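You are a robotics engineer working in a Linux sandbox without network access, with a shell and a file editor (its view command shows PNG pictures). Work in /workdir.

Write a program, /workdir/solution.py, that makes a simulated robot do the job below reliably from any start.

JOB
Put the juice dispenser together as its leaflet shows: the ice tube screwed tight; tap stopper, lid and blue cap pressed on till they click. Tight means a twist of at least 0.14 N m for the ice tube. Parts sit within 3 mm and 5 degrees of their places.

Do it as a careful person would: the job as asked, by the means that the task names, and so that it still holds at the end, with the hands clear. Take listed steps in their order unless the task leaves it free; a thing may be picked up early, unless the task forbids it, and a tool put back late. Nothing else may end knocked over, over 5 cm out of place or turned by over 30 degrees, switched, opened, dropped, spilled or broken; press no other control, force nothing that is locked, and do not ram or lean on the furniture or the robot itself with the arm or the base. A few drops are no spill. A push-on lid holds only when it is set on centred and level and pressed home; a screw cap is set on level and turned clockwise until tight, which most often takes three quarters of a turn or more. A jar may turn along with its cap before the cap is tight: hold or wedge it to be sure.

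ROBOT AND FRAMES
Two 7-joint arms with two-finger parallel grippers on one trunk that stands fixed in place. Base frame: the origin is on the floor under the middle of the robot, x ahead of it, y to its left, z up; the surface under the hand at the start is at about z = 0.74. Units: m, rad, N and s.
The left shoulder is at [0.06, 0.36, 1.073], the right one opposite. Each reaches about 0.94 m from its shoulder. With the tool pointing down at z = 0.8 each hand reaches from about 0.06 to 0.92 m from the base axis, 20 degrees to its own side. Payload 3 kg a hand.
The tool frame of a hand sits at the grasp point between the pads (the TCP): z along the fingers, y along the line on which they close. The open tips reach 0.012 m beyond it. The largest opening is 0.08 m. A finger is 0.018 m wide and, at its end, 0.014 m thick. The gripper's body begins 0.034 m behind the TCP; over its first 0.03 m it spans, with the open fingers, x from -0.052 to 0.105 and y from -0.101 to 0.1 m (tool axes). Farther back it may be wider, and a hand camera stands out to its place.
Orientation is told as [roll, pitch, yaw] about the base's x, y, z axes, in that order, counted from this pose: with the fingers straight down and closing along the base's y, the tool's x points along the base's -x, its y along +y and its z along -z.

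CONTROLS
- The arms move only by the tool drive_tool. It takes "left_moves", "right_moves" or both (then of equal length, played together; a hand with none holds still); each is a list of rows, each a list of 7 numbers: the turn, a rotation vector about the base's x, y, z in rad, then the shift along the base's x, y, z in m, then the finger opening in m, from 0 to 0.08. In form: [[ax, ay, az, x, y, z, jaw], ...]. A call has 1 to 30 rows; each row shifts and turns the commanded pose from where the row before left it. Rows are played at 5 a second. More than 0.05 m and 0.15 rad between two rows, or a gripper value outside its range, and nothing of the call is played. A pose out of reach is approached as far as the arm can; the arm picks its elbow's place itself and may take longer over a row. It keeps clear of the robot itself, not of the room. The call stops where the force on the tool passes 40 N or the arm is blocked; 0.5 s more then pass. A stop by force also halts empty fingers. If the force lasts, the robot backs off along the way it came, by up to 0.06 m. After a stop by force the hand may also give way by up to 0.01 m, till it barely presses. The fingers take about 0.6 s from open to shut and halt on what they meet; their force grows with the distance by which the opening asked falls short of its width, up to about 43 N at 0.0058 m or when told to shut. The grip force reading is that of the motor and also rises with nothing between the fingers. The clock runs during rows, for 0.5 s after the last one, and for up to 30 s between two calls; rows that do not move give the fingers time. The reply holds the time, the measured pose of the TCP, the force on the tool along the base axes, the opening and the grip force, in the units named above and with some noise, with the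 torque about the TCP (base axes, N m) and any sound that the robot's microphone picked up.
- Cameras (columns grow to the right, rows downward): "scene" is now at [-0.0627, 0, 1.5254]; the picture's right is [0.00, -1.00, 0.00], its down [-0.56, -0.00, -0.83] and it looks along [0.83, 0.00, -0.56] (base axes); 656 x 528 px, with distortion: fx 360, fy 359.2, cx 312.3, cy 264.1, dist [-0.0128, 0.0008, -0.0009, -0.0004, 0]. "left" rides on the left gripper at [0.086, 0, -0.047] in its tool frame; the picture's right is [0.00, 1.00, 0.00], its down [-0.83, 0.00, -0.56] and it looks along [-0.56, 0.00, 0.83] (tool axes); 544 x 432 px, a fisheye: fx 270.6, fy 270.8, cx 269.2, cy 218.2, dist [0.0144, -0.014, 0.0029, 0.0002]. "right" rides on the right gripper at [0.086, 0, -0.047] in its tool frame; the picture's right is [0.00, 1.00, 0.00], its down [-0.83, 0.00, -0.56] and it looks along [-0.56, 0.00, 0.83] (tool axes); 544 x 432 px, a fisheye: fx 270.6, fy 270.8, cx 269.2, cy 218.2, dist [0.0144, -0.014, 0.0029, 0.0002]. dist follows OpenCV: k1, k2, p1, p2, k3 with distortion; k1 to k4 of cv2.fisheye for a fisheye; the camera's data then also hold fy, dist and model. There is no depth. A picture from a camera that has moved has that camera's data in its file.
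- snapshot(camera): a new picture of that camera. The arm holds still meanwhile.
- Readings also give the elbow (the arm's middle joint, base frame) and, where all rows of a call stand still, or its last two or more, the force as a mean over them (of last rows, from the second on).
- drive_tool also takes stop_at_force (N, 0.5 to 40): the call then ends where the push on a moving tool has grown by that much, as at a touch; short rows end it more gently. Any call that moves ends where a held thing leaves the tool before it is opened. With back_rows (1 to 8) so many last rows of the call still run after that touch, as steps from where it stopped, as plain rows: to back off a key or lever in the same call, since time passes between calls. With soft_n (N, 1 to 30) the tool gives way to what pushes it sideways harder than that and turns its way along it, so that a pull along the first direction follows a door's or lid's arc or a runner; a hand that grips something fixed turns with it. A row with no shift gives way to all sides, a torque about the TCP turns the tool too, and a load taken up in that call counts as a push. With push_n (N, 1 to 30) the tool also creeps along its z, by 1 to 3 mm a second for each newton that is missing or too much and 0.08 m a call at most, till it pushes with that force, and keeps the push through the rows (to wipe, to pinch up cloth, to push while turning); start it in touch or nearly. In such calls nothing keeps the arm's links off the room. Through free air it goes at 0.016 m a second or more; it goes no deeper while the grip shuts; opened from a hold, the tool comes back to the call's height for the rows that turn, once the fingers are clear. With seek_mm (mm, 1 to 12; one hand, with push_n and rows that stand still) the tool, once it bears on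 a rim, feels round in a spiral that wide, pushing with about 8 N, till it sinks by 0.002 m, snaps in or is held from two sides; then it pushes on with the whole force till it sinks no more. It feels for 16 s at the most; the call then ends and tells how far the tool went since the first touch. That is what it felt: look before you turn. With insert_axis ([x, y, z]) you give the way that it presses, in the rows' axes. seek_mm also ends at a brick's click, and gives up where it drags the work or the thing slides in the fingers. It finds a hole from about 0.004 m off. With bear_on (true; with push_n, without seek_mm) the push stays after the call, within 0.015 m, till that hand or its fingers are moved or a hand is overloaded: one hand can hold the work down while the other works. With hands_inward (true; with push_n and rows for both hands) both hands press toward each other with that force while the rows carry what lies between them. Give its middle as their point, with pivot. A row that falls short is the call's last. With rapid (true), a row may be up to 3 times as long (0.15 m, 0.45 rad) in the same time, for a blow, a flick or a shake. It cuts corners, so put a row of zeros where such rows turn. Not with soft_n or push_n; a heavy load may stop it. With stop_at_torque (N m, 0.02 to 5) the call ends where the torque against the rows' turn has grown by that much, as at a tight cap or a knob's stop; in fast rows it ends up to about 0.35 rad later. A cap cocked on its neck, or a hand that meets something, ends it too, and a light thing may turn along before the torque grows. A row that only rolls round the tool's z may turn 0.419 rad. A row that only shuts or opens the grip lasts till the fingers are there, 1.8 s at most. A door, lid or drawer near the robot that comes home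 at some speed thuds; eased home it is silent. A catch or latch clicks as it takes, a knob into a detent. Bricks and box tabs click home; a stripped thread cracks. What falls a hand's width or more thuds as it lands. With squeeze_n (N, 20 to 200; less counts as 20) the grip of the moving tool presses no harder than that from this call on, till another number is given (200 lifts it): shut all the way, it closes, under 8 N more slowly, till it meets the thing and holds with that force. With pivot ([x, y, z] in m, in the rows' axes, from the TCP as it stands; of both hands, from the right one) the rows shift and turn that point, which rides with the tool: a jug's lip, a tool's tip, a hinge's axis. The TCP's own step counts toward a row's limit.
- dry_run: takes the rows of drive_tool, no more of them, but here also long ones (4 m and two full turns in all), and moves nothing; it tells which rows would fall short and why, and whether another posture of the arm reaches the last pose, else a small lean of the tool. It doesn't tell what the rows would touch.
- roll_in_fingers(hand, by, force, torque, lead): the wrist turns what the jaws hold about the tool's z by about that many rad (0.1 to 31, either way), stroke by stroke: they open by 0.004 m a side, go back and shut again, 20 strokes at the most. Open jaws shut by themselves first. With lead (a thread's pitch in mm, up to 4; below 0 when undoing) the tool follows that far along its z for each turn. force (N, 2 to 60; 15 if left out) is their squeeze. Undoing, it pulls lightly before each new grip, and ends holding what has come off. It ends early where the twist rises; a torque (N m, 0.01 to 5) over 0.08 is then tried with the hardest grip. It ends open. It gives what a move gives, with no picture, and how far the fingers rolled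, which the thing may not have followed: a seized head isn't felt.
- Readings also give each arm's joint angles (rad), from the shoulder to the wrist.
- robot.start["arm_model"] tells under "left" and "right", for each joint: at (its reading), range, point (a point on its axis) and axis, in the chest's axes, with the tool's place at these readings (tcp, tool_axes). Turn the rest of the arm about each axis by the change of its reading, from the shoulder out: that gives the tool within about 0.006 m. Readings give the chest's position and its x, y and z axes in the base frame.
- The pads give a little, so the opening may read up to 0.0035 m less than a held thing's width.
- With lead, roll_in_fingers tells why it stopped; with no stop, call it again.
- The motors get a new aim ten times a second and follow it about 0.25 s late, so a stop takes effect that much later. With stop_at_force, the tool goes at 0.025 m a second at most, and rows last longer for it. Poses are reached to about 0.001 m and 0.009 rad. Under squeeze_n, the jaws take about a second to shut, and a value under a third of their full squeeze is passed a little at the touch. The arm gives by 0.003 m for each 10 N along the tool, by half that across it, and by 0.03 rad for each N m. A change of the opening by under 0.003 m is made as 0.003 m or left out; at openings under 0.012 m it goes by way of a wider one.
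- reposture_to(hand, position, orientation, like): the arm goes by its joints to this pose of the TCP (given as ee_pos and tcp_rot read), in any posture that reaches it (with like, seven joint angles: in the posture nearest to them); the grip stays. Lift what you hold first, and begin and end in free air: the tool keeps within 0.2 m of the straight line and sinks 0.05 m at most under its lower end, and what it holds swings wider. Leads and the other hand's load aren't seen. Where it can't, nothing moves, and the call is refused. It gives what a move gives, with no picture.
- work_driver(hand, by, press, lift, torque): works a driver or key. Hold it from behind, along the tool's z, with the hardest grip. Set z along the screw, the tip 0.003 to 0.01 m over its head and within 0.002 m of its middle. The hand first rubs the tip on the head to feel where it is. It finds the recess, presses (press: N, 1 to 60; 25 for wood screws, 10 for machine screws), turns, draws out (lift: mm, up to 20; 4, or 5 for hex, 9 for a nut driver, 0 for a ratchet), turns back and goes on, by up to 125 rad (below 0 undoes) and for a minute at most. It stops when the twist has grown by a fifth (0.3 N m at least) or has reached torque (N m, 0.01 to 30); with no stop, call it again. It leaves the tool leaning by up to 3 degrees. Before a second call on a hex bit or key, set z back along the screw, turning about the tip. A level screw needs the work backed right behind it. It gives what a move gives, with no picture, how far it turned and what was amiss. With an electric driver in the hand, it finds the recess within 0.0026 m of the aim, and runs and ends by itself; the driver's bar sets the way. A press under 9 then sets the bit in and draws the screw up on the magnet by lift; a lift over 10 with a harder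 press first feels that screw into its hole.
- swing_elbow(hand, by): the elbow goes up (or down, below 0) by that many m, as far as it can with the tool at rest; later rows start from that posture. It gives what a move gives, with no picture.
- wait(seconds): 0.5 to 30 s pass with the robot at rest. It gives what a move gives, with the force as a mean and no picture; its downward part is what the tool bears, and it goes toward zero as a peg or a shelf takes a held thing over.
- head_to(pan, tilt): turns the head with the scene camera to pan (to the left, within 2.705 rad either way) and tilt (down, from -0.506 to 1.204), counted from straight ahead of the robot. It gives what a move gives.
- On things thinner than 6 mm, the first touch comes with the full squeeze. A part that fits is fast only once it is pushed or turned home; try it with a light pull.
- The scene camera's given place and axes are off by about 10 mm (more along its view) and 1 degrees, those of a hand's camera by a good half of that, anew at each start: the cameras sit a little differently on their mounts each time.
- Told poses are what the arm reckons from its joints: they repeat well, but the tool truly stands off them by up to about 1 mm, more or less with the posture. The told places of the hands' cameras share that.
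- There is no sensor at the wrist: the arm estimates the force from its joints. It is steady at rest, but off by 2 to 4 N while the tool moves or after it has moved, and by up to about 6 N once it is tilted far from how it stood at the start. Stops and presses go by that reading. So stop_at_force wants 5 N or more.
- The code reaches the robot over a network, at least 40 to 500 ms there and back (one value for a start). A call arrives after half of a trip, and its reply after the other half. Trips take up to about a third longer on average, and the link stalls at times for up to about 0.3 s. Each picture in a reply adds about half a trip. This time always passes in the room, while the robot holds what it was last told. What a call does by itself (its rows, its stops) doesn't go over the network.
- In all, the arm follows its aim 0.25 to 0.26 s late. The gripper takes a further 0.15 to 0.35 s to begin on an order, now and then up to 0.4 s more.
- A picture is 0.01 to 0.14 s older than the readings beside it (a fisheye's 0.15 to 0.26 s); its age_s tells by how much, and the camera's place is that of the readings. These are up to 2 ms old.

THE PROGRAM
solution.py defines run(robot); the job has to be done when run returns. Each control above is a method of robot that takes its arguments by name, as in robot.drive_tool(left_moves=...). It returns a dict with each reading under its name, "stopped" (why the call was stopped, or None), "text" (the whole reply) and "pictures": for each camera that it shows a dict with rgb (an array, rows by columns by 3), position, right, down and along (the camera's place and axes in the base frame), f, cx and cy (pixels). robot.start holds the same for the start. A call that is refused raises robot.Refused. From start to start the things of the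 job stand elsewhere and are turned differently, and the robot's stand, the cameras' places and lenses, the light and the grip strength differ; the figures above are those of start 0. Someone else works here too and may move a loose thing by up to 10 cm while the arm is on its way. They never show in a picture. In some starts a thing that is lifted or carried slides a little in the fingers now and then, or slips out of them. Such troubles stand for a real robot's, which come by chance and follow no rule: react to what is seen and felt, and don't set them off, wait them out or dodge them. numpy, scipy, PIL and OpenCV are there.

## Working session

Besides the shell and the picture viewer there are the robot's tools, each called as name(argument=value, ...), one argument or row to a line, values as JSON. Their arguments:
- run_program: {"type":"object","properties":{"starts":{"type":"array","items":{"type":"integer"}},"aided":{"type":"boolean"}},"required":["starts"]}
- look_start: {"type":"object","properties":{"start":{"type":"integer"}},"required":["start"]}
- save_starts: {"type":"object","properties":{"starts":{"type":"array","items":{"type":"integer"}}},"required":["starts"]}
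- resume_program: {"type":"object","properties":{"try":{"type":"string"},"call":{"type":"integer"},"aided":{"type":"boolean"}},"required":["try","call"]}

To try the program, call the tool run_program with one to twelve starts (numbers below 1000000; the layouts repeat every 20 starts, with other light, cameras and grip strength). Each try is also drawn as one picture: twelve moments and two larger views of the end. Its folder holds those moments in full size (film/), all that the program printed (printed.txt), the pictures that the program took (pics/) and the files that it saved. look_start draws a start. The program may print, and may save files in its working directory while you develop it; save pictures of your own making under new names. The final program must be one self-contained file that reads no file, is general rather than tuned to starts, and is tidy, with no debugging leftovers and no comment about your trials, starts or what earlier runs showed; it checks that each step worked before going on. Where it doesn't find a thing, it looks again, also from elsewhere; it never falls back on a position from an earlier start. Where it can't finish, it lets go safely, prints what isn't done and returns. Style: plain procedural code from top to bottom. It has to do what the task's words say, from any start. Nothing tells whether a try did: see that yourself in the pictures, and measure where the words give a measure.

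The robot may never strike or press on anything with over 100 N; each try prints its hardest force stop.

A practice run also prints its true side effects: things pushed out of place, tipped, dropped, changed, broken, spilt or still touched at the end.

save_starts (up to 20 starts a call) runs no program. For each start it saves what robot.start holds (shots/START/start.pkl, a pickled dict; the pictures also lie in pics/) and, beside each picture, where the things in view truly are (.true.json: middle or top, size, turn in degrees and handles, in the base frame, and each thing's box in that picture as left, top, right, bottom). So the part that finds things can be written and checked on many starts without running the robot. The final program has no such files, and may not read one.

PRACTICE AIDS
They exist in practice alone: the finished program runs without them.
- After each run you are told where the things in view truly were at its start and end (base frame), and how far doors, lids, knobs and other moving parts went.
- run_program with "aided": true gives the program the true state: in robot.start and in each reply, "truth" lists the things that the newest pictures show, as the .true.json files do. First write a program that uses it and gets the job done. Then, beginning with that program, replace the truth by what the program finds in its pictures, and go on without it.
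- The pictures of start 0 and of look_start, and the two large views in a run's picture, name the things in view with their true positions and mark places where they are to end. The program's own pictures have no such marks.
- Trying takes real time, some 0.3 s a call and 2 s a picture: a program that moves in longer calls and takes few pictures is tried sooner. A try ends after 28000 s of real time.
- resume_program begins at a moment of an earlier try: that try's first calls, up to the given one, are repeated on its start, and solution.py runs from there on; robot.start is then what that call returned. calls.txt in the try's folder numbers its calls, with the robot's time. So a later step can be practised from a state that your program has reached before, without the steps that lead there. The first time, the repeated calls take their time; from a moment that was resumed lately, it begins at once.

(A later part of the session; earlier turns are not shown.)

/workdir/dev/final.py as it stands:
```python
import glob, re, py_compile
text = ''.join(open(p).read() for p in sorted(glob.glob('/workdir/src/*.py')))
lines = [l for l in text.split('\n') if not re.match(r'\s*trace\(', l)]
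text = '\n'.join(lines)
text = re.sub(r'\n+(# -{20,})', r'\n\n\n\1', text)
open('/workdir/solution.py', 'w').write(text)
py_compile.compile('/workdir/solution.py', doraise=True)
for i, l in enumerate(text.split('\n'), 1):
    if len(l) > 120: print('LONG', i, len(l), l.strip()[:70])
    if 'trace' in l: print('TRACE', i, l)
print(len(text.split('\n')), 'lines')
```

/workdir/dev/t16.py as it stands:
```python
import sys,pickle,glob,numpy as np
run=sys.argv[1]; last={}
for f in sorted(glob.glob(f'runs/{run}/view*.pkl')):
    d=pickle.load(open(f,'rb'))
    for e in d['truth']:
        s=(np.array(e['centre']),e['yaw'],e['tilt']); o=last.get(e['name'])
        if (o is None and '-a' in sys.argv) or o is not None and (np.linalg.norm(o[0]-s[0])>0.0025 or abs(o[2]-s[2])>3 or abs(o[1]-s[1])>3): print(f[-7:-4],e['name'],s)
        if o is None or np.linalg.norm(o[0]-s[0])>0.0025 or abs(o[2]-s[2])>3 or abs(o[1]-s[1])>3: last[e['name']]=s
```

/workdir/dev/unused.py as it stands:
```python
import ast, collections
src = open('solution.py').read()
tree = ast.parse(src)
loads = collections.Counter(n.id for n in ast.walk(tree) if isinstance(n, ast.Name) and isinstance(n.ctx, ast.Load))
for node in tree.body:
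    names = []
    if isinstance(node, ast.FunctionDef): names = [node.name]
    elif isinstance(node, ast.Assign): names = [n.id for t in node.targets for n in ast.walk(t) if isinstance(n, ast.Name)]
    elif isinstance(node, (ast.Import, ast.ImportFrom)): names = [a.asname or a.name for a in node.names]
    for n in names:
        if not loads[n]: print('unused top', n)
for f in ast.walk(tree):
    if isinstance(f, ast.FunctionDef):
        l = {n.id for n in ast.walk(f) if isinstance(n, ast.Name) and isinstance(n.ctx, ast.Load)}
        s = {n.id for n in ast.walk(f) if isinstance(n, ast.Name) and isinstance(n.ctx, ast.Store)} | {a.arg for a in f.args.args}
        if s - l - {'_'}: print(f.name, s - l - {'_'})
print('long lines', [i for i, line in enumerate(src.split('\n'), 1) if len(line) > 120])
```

run_program(
  starts=[331,345,350,342,347,351,352,354,356,357,358,359],
  aided=true,
)

```text
start 331: the program ran to its end; ended at 453 s after 235 calls; force stops 0; side effects: none; picture: runs/051_start331/film.png
truly, at the start (base frame, m): dispenser stand middle [0.461, 0.174, 0.808], turned 78.0 degrees; drip cup middle [0.356, -0.069, 0.754], turned -89.0 degrees; drip grid middle [0.361, -0.164, 0.773], turned -89.0 degrees; dispenser tank middle [0.474, 0.526, 0.811], turned -90.0 degrees; tap stopper middle [0.428, -0.127, 0.759], turned -89.0 degrees; ice tube middle [0.538, 0.406, 0.828], turned -90.0 degrees; dispenser lid middle [0.515, -0.082, 0.759], turned -89.0 degrees; ice tube cap middle [0.479, -0.206, 0.753], turned -89.0 degrees; dispenser leaflet middle [0.73, 0.114, 0.873], turned -90.0 degrees; green mango bottle middle [0.695, -0.51, 0.814], turned 10.0 degrees; ripe mango bottle middle [0.535, -0.51, 0.814], turned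 -40.0 degrees; dispenser parts tray middle [0.448, -0.132, 0.754], turned -89.0 degrees; dispenser tank tray middle [0.452, 0.486, 0.747], turned -90.0 degrees
truly, at the end (base frame, m): dispenser stand middle [0.464, 0.176, 0.808], turned -67.0 degrees; drip cup middle [0.408, 0.151, 0.762], turned -29.0 degrees; drip grid middle [0.408, 0.15, 0.771], turned 2.0 degrees; dispenser tank middle [0.476, 0.181, 0.912], turned -67.0 degrees; tap stopper middle [0.408, 0.152, 0.882], turned -58.0 degrees; ice tube middle [0.498, 0.19, 0.934], turned -95.0 degrees; dispenser lid middle [0.498, 0.19, 0.986], turned -49.0 degrees; ice tube cap middle [0.498, 0.19, 1.016], turned -87.0 degrees; ripe mango bottle middle [0.535, -0.51, 0.814], turned -40.0 degrees; dispenser tank tray middle [0.452, 0.486, 0.747], turned -90.0 degrees; green mango bottle middle [0.535, -0.595, 0.814], turned -15.0 degrees; dispenser parts tray middle [0.448, -0.132, 0.754], turned -89.0 degrees; green mango bottle middle [0.695, -0.51, 0.814], turned 10.0 degrees; mango milk bottle middle [0.535, -0.68, 0.814], turned 60.0 degrees
The dispenser is put together.

start 345: the program ran to its end; ended at 514 s after 289 calls; force stops 1, the hardest at 40 N; side effects: none; picture: runs/051_start345/film.png
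truly, at the start (base frame, m): dispenser stand middle [0.413, 0.262, 0.808], turned 140.0 degrees; drip cup middle [0.35, 0.055, 0.754], turned -92.0 degrees; drip grid middle [0.349, -0.04, 0.773], turned -92.0 degrees; dispenser tank middle [0.454, 0.586, 0.811], turned -96.0 degrees; tap stopper middle [0.419, -0.008, 0.759], turned -92.0 degrees; ice tube middle [0.505, 0.46, 0.828], turned -96.0 degrees; dispenser lid middle [0.508, 0.033, 0.759], turned -92.0 degrees; ice tube cap middle [0.466, -0.089, 0.753], turned -92.0 degrees; dispenser leaflet middle [0.729, 0.249, 0.873], turned -93.0 degrees; dispenser tank tray middle [0.429, 0.548, 0.747], turned -96.0 degrees; green mango bottle middle [0.695, -0.41, 0.814], turned 10.0 degrees; dispenser parts tray middle [0.438, -0.013, 0.754], turned -92.0 degrees; ripe mango bottle middle [0.535, -0.41, 0.814], turned -40.0 degrees
truly, at the end (base frame, m): dispenser stand middle [0.479, 0.262, 0.808], turned -76.0 degrees; drip cup middle [0.42, 0.248, 0.762], turned -74.0 degrees; drip grid middle [0.42, 0.248, 0.771], turned -46.0 degrees; dispenser tank middle [0.492, 0.266, 0.912], turned -77.0 degrees; tap stopper middle [0.42, 0.25, 0.882], turned -104.0 degrees; ice tube middle [0.514, 0.271, 0.934], turned -102.0 degrees; dispenser lid middle [0.514, 0.271, 0.986], turned -58.0 degrees; ice tube cap middle [0.514, 0.271, 1.016], turned -81.0 degrees; ripe mango bottle middle [0.535, -0.41, 0.814], turned -40.0 degrees; green mango bottle middle [0.535, -0.495, 0.814], turned -15.0 degrees; dispenser tank tray middle [0.429, 0.548, 0.747], turned -96.0 degrees; mango milk bottle middle [0.535, -0.58, 0.814], turned 60.0 degrees; green mango bottle middle [0.695, -0.41, 0.814], turned 10.0 degrees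; mango milk bottle middle [0.695, -0.495, 0.814], turned 35.0 degrees
The dispenser is put together.

start 350: the program ran to its end; ended at 616 s after 295 calls; force stops 0; side effects: none; picture: runs/051_start350/film.png
truly, at the start (base frame, m): dispenser stand middle [0.394, 0.263, 0.808], turned -54.0 degrees; drip cup middle [0.348, 0.045, 0.754], turned -92.0 degrees; drip grid middle [0.347, -0.05, 0.773], turned -92.0 degrees; dispenser tank middle [0.466, 0.567, 0.811], turned -94.0 degrees; tap stopper middle [0.416, -0.018, 0.759], turned -92.0 degrees; ice tube middle [0.521, 0.443, 0.828], turned -94.0 degrees; dispenser lid middle [0.506, 0.022, 0.759], turned -92.0 degrees; ice tube cap middle [0.463, -0.099, 0.753], turned -92.0 degrees; dispenser parts tray middle [0.436, -0.023, 0.754], turned -92.0 degrees; dispenser tank tray middle [0.442, 0.529, 0.747], turned -94.0 degrees; dispenser leaflet middle [0.745, 0.233, 0.873], turned -83.0 degrees
truly, at the end (base frame, m): dispenser stand middle [0.483, 0.267, 0.808], turned -52.0 degrees; drip cup middle [0.435, 0.229, 0.762], turned -16.0 degrees; drip grid middle [0.435, 0.229, 0.771], turned 153.0 degrees; dispenser tank middle [0.493, 0.275, 0.912], turned -51.0 degrees; tap stopper middle [0.436, 0.228, 0.882], turned -77.0 degrees; ice tube middle [0.511, 0.289, 0.934], turned -142.0 degrees; dispenser lid middle [0.511, 0.289, 0.986], turned -57.0 degrees; ice tube cap middle [0.511, 0.289, 1.016], turned -80.0 degrees; ripe mango bottle middle [0.535, -0.41, 0.814], turned -40.0 degrees; green mango bottle middle [0.535, -0.495, 0.814], turned -15.0 degrees; dispenser tank tray middle [0.442, 0.529, 0.747], turned -94.0 degrees; mango milk bottle middle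 [0.535, -0.58, 0.814], turned 60.0 degrees; green mango bottle middle [0.695, -0.41, 0.814], turned 10.0 degrees; mango milk bottle middle [0.695, -0.495, 0.814], turned 35.0 degrees
Trouble: the fingers did not close on the cup
Trouble: the grid is not where it was
The dispenser is put together.

start 342: the program ran to its end; ended at 488 s after 260 calls; force stops 0; side effects: none; picture: runs/051_start342/film.png
truly, at the start (base frame, m): dispenser stand middle [0.403, 0.067, 0.808], turned -60.0 degrees; drip cup middle [0.354, -0.133, 0.754], turned -90.0 degrees; drip grid middle [0.356, -0.228, 0.773], turned -90.0 degrees; dispenser tank middle [0.465, 0.379, 0.811], turned -92.0 degrees; tap stopper middle [0.424, -0.193, 0.759], turned -90.0 degrees; ice tube middle [0.523, 0.256, 0.828], turned -92.0 degrees; dispenser lid middle [0.512, -0.149, 0.759], turned -90.0 degrees; ice tube cap middle [0.474, -0.272, 0.753], turned -90.0 degrees; ripe mango bottle middle [0.535, -0.61, 0.814], turned -40.0 degrees; dispenser parts tray middle [0.444, -0.197, 0.754], turned -90.0 degrees; dispenser leaflet middle [0.743, 0.042, 0.873], turned -83.0 degrees; green mango bottle middle [0.695, -0.61, 0.814], turned 10.0 degrees; dispenser tank tray middle [0.441, 0.34, 0.747], turned -92.0 degrees; green mango bottle middle [0.535, -0.695, 0.814], turned -15.0 degrees
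truly, at the end (base frame, m): dispenser stand middle [0.472, 0.076, 0.808], turned -59.0 degrees; drip cup middle [0.42, 0.045, 0.762], turned 4.0 degrees; drip grid middle [0.42, 0.045, 0.771], turned 150.0 degrees; dispenser tank middle [0.483, 0.083, 0.912], turned -58.0 degrees; tap stopper middle [0.421, 0.044, 0.882], turned 149.0 degrees; ice tube middle [0.503, 0.095, 0.934], turned -131.0 degrees; dispenser lid middle [0.503, 0.095, 0.986], turned -59.0 degrees; ice tube cap middle [0.503, 0.095, 1.016], turned -97.0 degrees; dispenser tank tray middle [0.441, 0.34, 0.747], turned -92.0 degrees; ripe mango bottle middle [0.535, -0.61, 0.814], turned -40.0 degrees; dispenser parts tray middle [0.444, -0.197, 0.754], turned -90.0 degrees
The dispenser is put together.

start 347: the program ran to its end; ended at 464 s after 265 calls; force stops 0; side effects: none; picture: runs/051_start347/film.png
truly, at the start (base frame, m): dispenser stand middle [0.462, 0.162, 0.808], turned -93.0 degrees; drip cup middle [0.358, -0.021, 0.754], turned -90.0 degrees; drip grid middle [0.36, -0.116, 0.773], turned -90.0 degrees; dispenser tank middle [0.468, 0.435, 0.811], turned -93.0 degrees; tap stopper middle [0.428, -0.081, 0.759], turned -90.0 degrees; ice tube middle [0.525, 0.311, 0.828], turned -93.0 degrees; dispenser lid middle [0.516, -0.038, 0.759], turned -90.0 degrees; ice tube cap middle [0.478, -0.161, 0.753], turned -90.0 degrees; dispenser tank tray middle [0.445, 0.396, 0.747], turned -93.0 degrees; dispenser leaflet middle [0.74, 0.129, 0.873], turned -99.0 degrees; dispenser parts tray middle [0.448, -0.086, 0.754], turned -90.0 degrees; ripe mango bottle middle [0.535, -0.51, 0.814], turned -40.0 degrees
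truly, at the end (base frame, m): dispenser stand middle [0.484, 0.148, 0.808], turned -72.0 degrees; drip cup middle [0.425, 0.13, 0.762], turned -50.0 degrees; drip grid middle [0.426, 0.13, 0.771], turned -11.0 degrees; dispenser tank middle [0.496, 0.152, 0.912], turned -73.0 degrees; tap stopper middle [0.425, 0.131, 0.882], turned -60.0 degrees; ice tube middle [0.518, 0.159, 0.934], turned -39.0 degrees; dispenser lid middle [0.518, 0.159, 0.986], turned -57.0 degrees; ice tube cap middle [0.518, 0.159, 1.016], turned -86.0 degrees; ripe mango bottle middle [0.535, -0.51, 0.814], turned -40.0 degrees; dispenser tank tray middle [0.444, 0.396, 0.747], turned -93.0 degrees; green mango bottle middle [0.535, -0.595, 0.814], turned -15.0 degrees; green mango bottle middle [0.695, -0.51, 0.814], turned 10.0 degrees; mango milk bottle middle [0.535, -0.68, 0.814], turned 60.0 degrees
The dispenser is put together.

start 351: the program ran to its end; ended at 444 s after 247 calls; force stops 0; side effects: none; picture: runs/051_start351/film.png
truly, at the start (base frame, m): dispenser stand middle [0.461, 0.174, 0.808], turned 78.0 degrees; drip cup middle [0.356, -0.069, 0.754], turned -89.0 degrees; drip grid middle [0.361, -0.164, 0.773], turned -89.0 degrees; dispenser tank middle [0.474, 0.526, 0.811], turned -90.0 degrees; tap stopper middle [0.428, -0.127, 0.759], turned -89.0 degrees; ice tube middle [0.538, 0.406, 0.828], turned -90.0 degrees; dispenser lid middle [0.515, -0.082, 0.759], turned -89.0 degrees; ice tube cap middle [0.479, -0.206, 0.753], turned -89.0 degrees; dispenser leaflet middle [0.73, 0.114, 0.873], turned -90.0 degrees; ripe mango bottle middle [0.535, -0.51, 0.814], turned -40.0 degrees; dispenser parts tray middle [0.448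, -0.132, 0.754], turned -89.0 degrees; green mango bottle middle [0.695, -0.51, 0.814], turned 10.0 degrees; green mango bottle middle [0.535, -0.595, 0.814], turned -15.0 degrees; dispenser tank tray middle [0.452, 0.486, 0.747], turned -90.0 degrees
truly, at the end (base frame, m): dispenser stand middle [0.464, 0.176, 0.808], turned -71.0 degrees; drip cup middle [0.406, 0.156, 0.762], turned -34.0 degrees; drip grid middle [0.407, 0.156, 0.771], turned 1.0 degrees; dispenser tank middle [0.476, 0.18, 0.912], turned -72.0 degrees; tap stopper middle [0.406, 0.158, 0.882], turned -61.0 degrees; ice tube middle [0.498, 0.187, 0.934], turned -99.0 degrees; dispenser lid middle [0.498, 0.187, 0.986], turned -49.0 degrees; ice tube cap middle [0.498, 0.187, 1.016], turned -88.0 degrees; ripe mango bottle middle [0.535, -0.51, 0.814], turned -40.0 degrees; dispenser tank tray middle [0.452, 0.486, 0.747], turned -90.0 degrees; green mango bottle middle [0.535, -0.595, 0.814], turned -15.0 degrees; dispenser parts tray middle [0.448, -0.132, 0.754], turned -89.0 degrees; green mango bottle middle [0.695, -0.51, 0.814], turned 10.0 degrees; mango milk bottle middle [0.535, -0.68, 0.814], turned 60.0 degrees
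The dispenser is put together.

start 352: the program ran to its end; ended at 453 s after 245 calls; force stops 0; side effects: none; picture: runs/051_start352/film.png
truly, at the start (base frame, m): dispenser stand middle [0.508, 0.165, 0.808], turned 169.0 degrees; drip cup middle [0.357, -0.045, 0.754], turned -88.0 degrees; drip grid middle [0.362, -0.14, 0.773], turned -88.0 degrees; dispenser tank middle [0.448, 0.466, 0.811], turned -87.0 degrees; tap stopper middle [0.429, -0.103, 0.759], turned -88.0 degrees; ice tube middle [0.517, 0.349, 0.828], turned -87.0 degrees; dispenser lid middle [0.516, -0.057, 0.759], turned -88.0 degrees; ice tube cap middle [0.481, -0.181, 0.753], turned -88.0 degrees; dispenser leaflet middle [0.754, 0.196, 0.873], turned -95.0 degrees; dispenser parts tray middle [0.449, -0.107, 0.754], turned -88.0 degrees; dispenser tank tray middle [0.428, 0.424, 0.747], turned -87.0 degrees; ripe mango bottle middle [0.535, -0.51, 0.814], turned -40.0 degrees; green mango bottle middle [0.695, -0.51, 0.814], turned 10.0 degrees
truly, at the end (base frame, m): dispenser stand middle [0.497, 0.156, 0.808], turned -73.0 degrees; drip cup middle [0.438, 0.139, 0.762], turned -48.0 degrees; drip grid middle [0.438, 0.139, 0.771], turned -7.0 degrees; dispenser tank middle [0.508, 0.161, 0.912], turned -74.0 degrees; tap stopper middle [0.438, 0.14, 0.882], turned -56.0 degrees; ice tube middle [0.531, 0.167, 0.934], turned -77.0 degrees; dispenser lid middle [0.531, 0.167, 0.986], turned -51.0 degrees; ice tube cap middle [0.531, 0.167, 1.016], turned -93.0 degrees; ripe mango bottle middle [0.535, -0.51, 0.814], turned -40.0 degrees; dispenser tank tray middle [0.428, 0.424, 0.747], turned -87.0 degrees; green mango bottle middle [0.535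, -0.595, 0.814], turned -15.0 degrees; green mango bottle middle [0.695, -0.51, 0.814], turned 10.0 degrees; mango milk bottle middle [0.535, -0.68, 0.814], turned 60.0 degrees
The dispenser is put together.

start 354: the program ran to its end; ended at 500 s after 238 calls; force stops 0; side effects: none; picture: runs/051_start354/film.png
truly, at the start (base frame, m): dispenser stand middle [0.409, 0.215, 0.808], turned 41.0 degrees; drip cup middle [0.355, 0.015, 0.754], turned -90.0 degrees; drip grid middle [0.357, -0.08, 0.773], turned -90.0 degrees; dispenser tank middle [0.467, 0.52, 0.811], turned -90.0 degrees; tap stopper middle [0.425, -0.045, 0.759], turned -90.0 degrees; ice tube middle [0.53, 0.4, 0.828], turned -90.0 degrees; dispenser lid middle [0.513, -0.002, 0.759], turned -90.0 degrees; ice tube cap middle [0.475, -0.125, 0.753], turned -90.0 degrees; dispenser parts tray middle [0.445, -0.05, 0.754], turned -90.0 degrees; dispenser tank tray middle [0.445, 0.48, 0.747], turned -90.0 degrees; dispenser leaflet middle [0.742, 0.268, 0.873], turned -83.0 degrees; ripe mango bottle middle [0.535, -0.46, 0.814], turned -40.0 degrees; green mango bottle middle [0.695, -0.46, 0.814], turned 10.0 degrees
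truly, at the end (base frame, m): dispenser stand middle [0.464, 0.216, 0.808], turned -65.0 degrees; drip cup middle [0.407, 0.19, 0.762], turned -66.0 degrees; drip grid middle [0.408, 0.189, 0.771], turned -17.0 degrees; dispenser tank middle [0.474, 0.221, 0.912], turned -65.0 degrees; tap stopper middle [0.408, 0.19, 0.882], turned -64.0 degrees; ice tube middle [0.496, 0.231, 0.934], turned -106.0 degrees; dispenser lid middle [0.496, 0.231, 0.986], turned -55.0 degrees; ice tube cap middle [0.496, 0.231, 1.016], turned -86.0 degrees; ripe mango bottle middle [0.535, -0.46, 0.814], turned -40.0 degrees; green mango bottle middle [0.535, -0.545, 0.814], turned -15.0 degrees; dispenser tank tray middle [0.445, 0.48, 0.747], turned -90.0 degrees; mango milk bottle middle [0.535, -0.63, 0.814], turned 60.0 degrees; green mango bottle middle [0.695, -0.46, 0.814], turned 10.0 degrees; mango milk bottle middle [0.695, -0.545, 0.814], turned 35.0 degrees
The dispenser is put together.

start 356: the program ran to its end; ended at 449 s after 235 calls; force stops 0; side effects: none; picture: runs/051_start356/film.png
truly, at the start (base frame, m): dispenser stand middle [0.498, 0.131, 0.808], turned 65.0 degrees; drip cup middle [0.407, -0.089, 0.754], turned -90.0 degrees; drip grid middle [0.409, -0.184, 0.773], turned -90.0 degrees; dispenser tank middle [0.497, 0.436, 0.811], turned -90.0 degrees; tap stopper middle [0.477, -0.149, 0.759], turned -90.0 degrees; ice tube middle [0.56, 0.316, 0.828], turned -90.0 degrees; dispenser lid middle [0.565, -0.106, 0.759], turned -90.0 degrees; ice tube cap middle [0.527, -0.229, 0.753], turned -90.0 degrees; dispenser parts tray middle [0.497, -0.154, 0.754], turned -90.0 degrees; dispenser leaflet middle [0.801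, 0.078, 0.873], turned -95.0 degrees; ripe mango bottle middle [0.585, -0.56, 0.814], turned -40.0 degrees; dispenser tank tray middle [0.475, 0.397, 0.747], turned -90.0 degrees
truly, at the end (base frame, m): dispenser stand middle [0.483, 0.121, 0.808], turned -67.0 degrees; drip cup middle [0.427, 0.097, 0.762], turned -37.0 degrees; drip grid middle [0.427, 0.097, 0.771], turned 7.0 degrees; dispenser tank middle [0.495, 0.126, 0.912], turned -66.0 degrees; tap stopper middle [0.427, 0.096, 0.882], turned -53.0 degrees; ice tube middle [0.516, 0.135, 0.934], turned -84.0 degrees; dispenser lid middle [0.516, 0.135, 0.986], turned -59.0 degrees; ice tube cap middle [0.516, 0.135, 1.016], turned -88.0 degrees; dispenser tank tray middle [0.475, 0.397, 0.747], turned -90.0 degrees; ripe mango bottle middle [0.585, -0.56, 0.814], turned -40.0 degrees; dispenser parts tray middle [0.497, -0.154, 0.754], turned -90.0 degrees; green mango bottle middle [0.585, -0.645, 0.814], turned -15.0 degrees
The dispenser is put together.

start 357: the program ran to its end; ended at 541 s after 264 calls; force stops 1, the hardest at 40 N; side effects: none; picture: runs/051_start357/film.png
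truly, at the start (base frame, m): dispenser stand middle [0.575, 0.114, 0.808], turned 163.0 degrees; drip cup middle [0.45, -0.117, 0.754], turned -89.0 degrees; drip grid middle [0.454, -0.212, 0.773], turned -89.0 degrees; dispenser tank middle [0.559, 0.445, 0.811], turned -93.0 degrees; tap stopper middle [0.521, -0.176, 0.759], turned -89.0 degrees; ice tube middle [0.617, 0.322, 0.828], turned -93.0 degrees; dispenser lid middle [0.608, -0.13, 0.759], turned -89.0 degrees; ice tube cap middle [0.573, -0.254, 0.753], turned -89.0 degrees; dispenser leaflet middle [0.828, 0.037, 0.873], turned -86.0 degrees; dispenser tank tray middle [0.535, 0.406, 0.747], turned -93.0 degrees; dispenser parts tray middle [0.542, -0.18, 0.754], turned -89.0 degrees
truly, at the end (base frame, m): dispenser stand middle [0.497, 0.133, 0.808], turned -77.0 degrees; drip cup middle [0.437, 0.12, 0.762], turned -48.0 degrees; drip grid middle [0.437, 0.12, 0.771], turned -17.0 degrees; dispenser tank middle [0.509, 0.136, 0.912], turned -78.0 degrees; tap stopper middle [0.437, 0.121, 0.882], turned -87.0 degrees; ice tube middle [0.532, 0.141, 0.934], turned -91.0 degrees; dispenser lid middle [0.532, 0.141, 0.986], turned -54.0 degrees; ice tube cap middle [0.532, 0.141, 1.016], turned -93.0 degrees; dispenser tank tray middle [0.535, 0.406, 0.747], turned -93.0 degrees; ripe mango bottle middle [0.635, -0.56, 0.814], turned -40.0 degrees; dispenser parts tray middle [0.542, -0.18, 0.754], turned -89.0 degrees
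The dispenser is put together.

start 358: the program ran to its end; ended at 470 s after 236 calls; force stops 0; side effects: none; picture: runs/051_start358/film.png
truly, at the start (base frame, m): dispenser stand middle [0.449, 0.167, 0.808], turned 110.0 degrees; drip cup middle [0.402, -0.011, 0.754], turned -89.0 degrees; drip grid middle [0.405, -0.106, 0.773], turned -89.0 degrees; dispenser tank middle [0.505, 0.465, 0.811], turned -93.0 degrees; tap stopper middle [0.473, -0.07, 0.759], turned -89.0 degrees; ice tube middle [0.563, 0.342, 0.828], turned -93.0 degrees; dispenser lid middle [0.56, -0.025, 0.759], turned -89.0 degrees; ice tube cap middle [0.524, -0.149, 0.753], turned -89.0 degrees; dispenser parts tray middle [0.493, -0.074, 0.754], turned -89.0 degrees; dispenser leaflet middle [0.786, 0.178, 0.873], turned -84.0 degrees; dispenser tank tray middle [0.482, 0.426, 0.747], turned -93.0 degrees; ripe mango bottle middle [0.585, -0.51, 0.814], turned -40.0 degrees
truly, at the end (base frame, m): dispenser stand middle [0.465, 0.174, 0.808], turned -67.0 degrees; drip cup middle [0.409, 0.15, 0.762], turned -61.0 degrees; drip grid middle [0.409, 0.151, 0.771], turned -22.0 degrees; dispenser tank middle [0.477, 0.179, 0.912], turned -67.0 degrees; tap stopper middle [0.409, 0.15, 0.882], turned -80.0 degrees; ice tube middle [0.498, 0.188, 0.934], turned -109.0 degrees; dispenser lid middle [0.498, 0.188, 0.986], turned -52.0 degrees; ice tube cap middle [0.498, 0.188, 1.016], turned -92.0 degrees; ripe mango bottle middle [0.585, -0.51, 0.814], turned -40.0 degrees; dispenser tank tray middle [0.482, 0.426, 0.747], turned -93.0 degrees; green mango bottle middle [0.585, -0.595, 0.814], turned -15.0 degrees
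The dispenser is put together.

start 359: the program ran to its end; ended at 522 s after 259 calls; force stops 0; side effects: none; picture: runs/051_start359/film.png
truly, at the start (base frame, m): dispenser stand middle [0.474, 0.158, 0.808], turned 140.0 degrees; drip cup middle [0.456, -0.04, 0.754], turned -89.0 degrees; drip grid middle [0.459, -0.135, 0.773], turned -89.0 degrees; dispenser tank middle [0.552, 0.511, 0.811], turned -90.0 degrees; tap stopper middle [0.526, -0.099, 0.759], turned -89.0 degrees; ice tube middle [0.615, 0.391, 0.828], turned -90.0 degrees; dispenser lid middle [0.614, -0.055, 0.759], turned -89.0 degrees; ice tube cap middle [0.577, -0.178, 0.753], turned -89.0 degrees; dispenser parts tray middle [0.546, -0.104, 0.754], turned -89.0 degrees; ripe mango bottle middle [0.635, -0.51, 0.814], turned -40.0 degrees; dispenser leaflet middle [0.838, 0.09, 0.873], turned -87.0 degrees; dispenser tank tray middle [0.53, 0.471, 0.747], turned -90.0 degrees; green mango bottle middle [0.635, -0.595, 0.814], turned -15.0 degrees
truly, at the end (base frame, m): dispenser stand middle [0.477, 0.176, 0.808], turned -79.0 degrees; drip cup middle [0.416, 0.165, 0.762], turned -37.0 degrees; drip grid middle [0.417, 0.164, 0.771], turned -48.0 degrees; dispenser tank middle [0.489, 0.179, 0.912], turned -79.0 degrees; tap stopper middle [0.416, 0.166, 0.882], turned -96.0 degrees; ice tube middle [0.512, 0.184, 0.934], turned -94.0 degrees; dispenser lid middle [0.512, 0.184, 0.986], turned -60.0 degrees; ice tube cap middle [0.512, 0.184, 1.016], turned -88.0 degrees; dispenser tank tray middle [0.53, 0.471, 0.747], turned -90.0 degrees; ripe mango bottle middle [0.635, -0.51, 0.814], turned -40.0 degrees; green mango bottle middle [0.635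, -0.595, 0.814], turned -15.0 degrees
Trouble: the hand touched something on its way to the cup
The dispenser is put together.
```

```bash
cd /workdir; for s in 345 357; do echo "--- $s"; grep -n "<call" runs/051_start$s/trace.txt | grep -v "changed by as much" | cut -c1-200 | head; grep -n "stop_at_force': 20" runs/051_start$s/moves.txt | sed -E 's/ +/ /g; s/ q\[.*//' | cut -c1-200; python3 dev/t16.py 051_start$s | grep stand | head -5; done; grep -B3 "^Trouble" runs/051_start350/trace.txt | cut -c1-150;  python3 dev/t16.py 051_start350 | grep "cup\|grid" | head
```

```text
--- 345
53:    <call 107 drive_tool t=181.3: stopped in row 5 (left hand): the force on the tool passed its limit at 40 N (the readings are from after the stop); the commanded pose is now the measured one>
124:    <call 211 drive_tool t=336.2: heard: snap>
140:    <call 240 roll_in_fingers t=430.7: stopped: the twist at the wrist rose to the torque asked for>
156:    <call 262 drive_tool t=470.7: heard: snap>
172:    <call 283 drive_tool t=503.9: heard: snap>
26:50 drive l t=95.1 (459.4 292.0 883.2) rot(-0.1 0.3 -50.5) open 30.0 grip 29 F(-2.7 -0.5 -4.0) M[-0.16 0.29 -0.1 ]
27:51 drive l t=98.5 (450.3 258.2 883.5) rot(0.5 0.4 20.4) open 12.0 grip 29 F(-2.0 4.6 -1.9) M[0.23 0.19 0.26]
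28:52 drive l t=100.2 (434.5 252.9 872.3) rot(0.0 0.3 20.4) open 11.6 grip 29 F(-4.3 6.3 4.8) M[0.21 0.11 0.06]
46:78 drive l t=135.7 (410.7 282.3 881.2) rot(0.1 0.1 -10.8) open 29.3 grip 29 F(-0.1 3.6 -2.7) M[ 0.23 -0.01 0.37]
47:79 drive l t=137.2 (398.5 283.8 871.4) rot(0.3 -0.4 -10.7) open 29.3 grip 29 F(1.9 6.0 0.7) M[ 0.12 -0.03 0.31]
56:92 drive l t=156.3 (574.3 254.7 870.4) rot(-0.5 0.1 -99.3) open 6.5 grip 29 F(1.0 -0.5 -7.3) M[-0.06 0.12 0.02]
57:93 drive l t=157.9 (585.4 252.6 862.0) rot(-0.6 0.0 -99.2) open 6.5 grip 29 F(-4.3 1.3 -0.6) M[-0.14 0.27 -0.01]
66:106 drive l t=179.6 (462.9 256.1 881.2) rot(0.3 0.0 19.2) open 29.6 grip 29 F(-0.7 -2.4 -3.0) M[ 0.05 0.18 -0.01]
67:107 drive l t=181.3 (450.1 252.7 871.5) rot(0.1 -0.5 18.9) open 29.5 grip 29 F(-0.8 -2.0 -0.5) M[0.2 0.36 0.07]
012 dispenser stand (array([0.453, 0.229, 0.808]), -120.0, 0)
014 dispenser stand (array([0.449, 0.309, 0.808]), -101.0, 0)
016 dispenser stand (array([0.43 , 0.279, 0.808]), -99.0, 0)
018 dispenser stand (array([0.493, 0.267, 0.808]), -99.0, 0)
020 dispenser stand (array([0.481, 0.261, 0.808]), -75.0, 0)
--- 357
39:    <call 63 drive_tool t=130.0: stopped in row 19 (left hand): the force on the tool passed its limit at 40 N (the readings are from after the stop); the commanded pose is now the measured one>
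114:    <call 185 drive_tool t=345.5: heard: snap>
130:    <call 214 roll_in_fingers t=446.8: stopped: the twist at the wrist rose to the torque asked for>
146:    <call 237 drive_tool t=494.4: heard: snap>
162:    <call 258 drive_tool t=531.9: heard: snap>
35:63 drive l t=130.0 (508.2 160.3 881.1) rot(-0.1 -0.1 -99.9) open 28.8 grip 41 F(4.0 1.0 -0.2) M[0.15 0.27 0.25]
36:64 drive l t=131.8 (509.5 170.6 872.9) rot(0.0 -0.5 -100.1) open 28.8 grip 41 F(1.2 -2.3 7.0) M[-0.14 0.65 -0.01]
46:78 drive l t=161.3 (477.5 148.7 879.8) rot(-0.4 -0.1 -20.6) open 29.4 grip 41 F(-0.2 -1.2 -4.3) M[-0.22 0.43 -0.3 ]
47:79 drive l t=163.8 (478.9 126.5 879.5) rot(-0.2 0.0 19.2) open 29.7 grip 41 F(1.5 -0.4 -6.7) M[-0.25 0.23 -0.08]
48:80 drive l t=165.6 (467.4 122.2 871.3) rot(-0.2 -0.3 19.2) open 29.7 grip 41 F(5.9 -0.1 -0.5) M[ 0.04 0.38 -0.28]
012 dispenser stand (array([0.493, 0.133, 0.808]), 152.0, 0)
014 dispenser stand (array([0.504, 0.139, 0.808]), 170.0, 0)
016 dispenser stand (array([0.498, 0.131, 0.808]), -75.0, 0)
[view 15 right t=134 call 77]
  is_there cup ERR(1.1 -0.0 -0.1) share=0.80 contrast=1.00
  shut  opening=4.00
Trouble: the fingers did not close on the cup
--
  found grid ERR(-9.9 0.8 13.4) tilt 0.0/35 score=0.96 share=0.42
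  is_there grid ERR(-9.9 0.8 13.4) tilt 0.0/35 share=0.42 contrast=1.00
  is_there grid ERR(21.1 -22.9 12.7) tilt 0.0/35 share=0.27 contrast=-0.01
Trouble: the grid is not where it was
016 drip cup (array([0.349, 0.019, 0.754]), -92.0, 0)
021 drip cup (array([0.393, 0.192, 0.827]), -15.0, 1)
021 drip grid (array([ 0.325, -0.028,  0.761]), -102.0, 35)
022 drip cup (array([0.437, 0.226, 0.778]), -15.0, 0)
023 drip cup (array([0.438, 0.227, 0.762]), -15.0, 0)
030 drip grid (array([0.395, 0.191, 0.837]), 156.0, 0)
031 drip grid (array([0.437, 0.226, 0.788]), 155.0, 1)
032 drip grid (array([0.437, 0.227, 0.771]), 155.0, 0)
043 drip cup (array([0.435, 0.229, 0.762]), -16.0, 0)
043 drip grid (array([0.435, 0.229, 0.771]), 153.0, 0)
```

```bash
cd /workdir; python3 dev/final.py; python3 dev/unused.py; wc -l solution.py; awk 'length>120{print FILENAME": "FNR": "length}' solution.py; grep -n "trace\|open(\|truth\|pickle\|print(" solution.py; python3 -m pyflakes solution.py 2>&1 | head; python3 -c "import solution"; cp solution.py dev/solution_052.py
```

```text
1602 lines
unused top run
long lines []
1601 solution.py
728:        print("Trouble:", trouble)
1601:    print("Not done: " + ", ".join(missing) + "." if missing else "The dispenser is put together.")
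python3.13: No module named pyflakes
```

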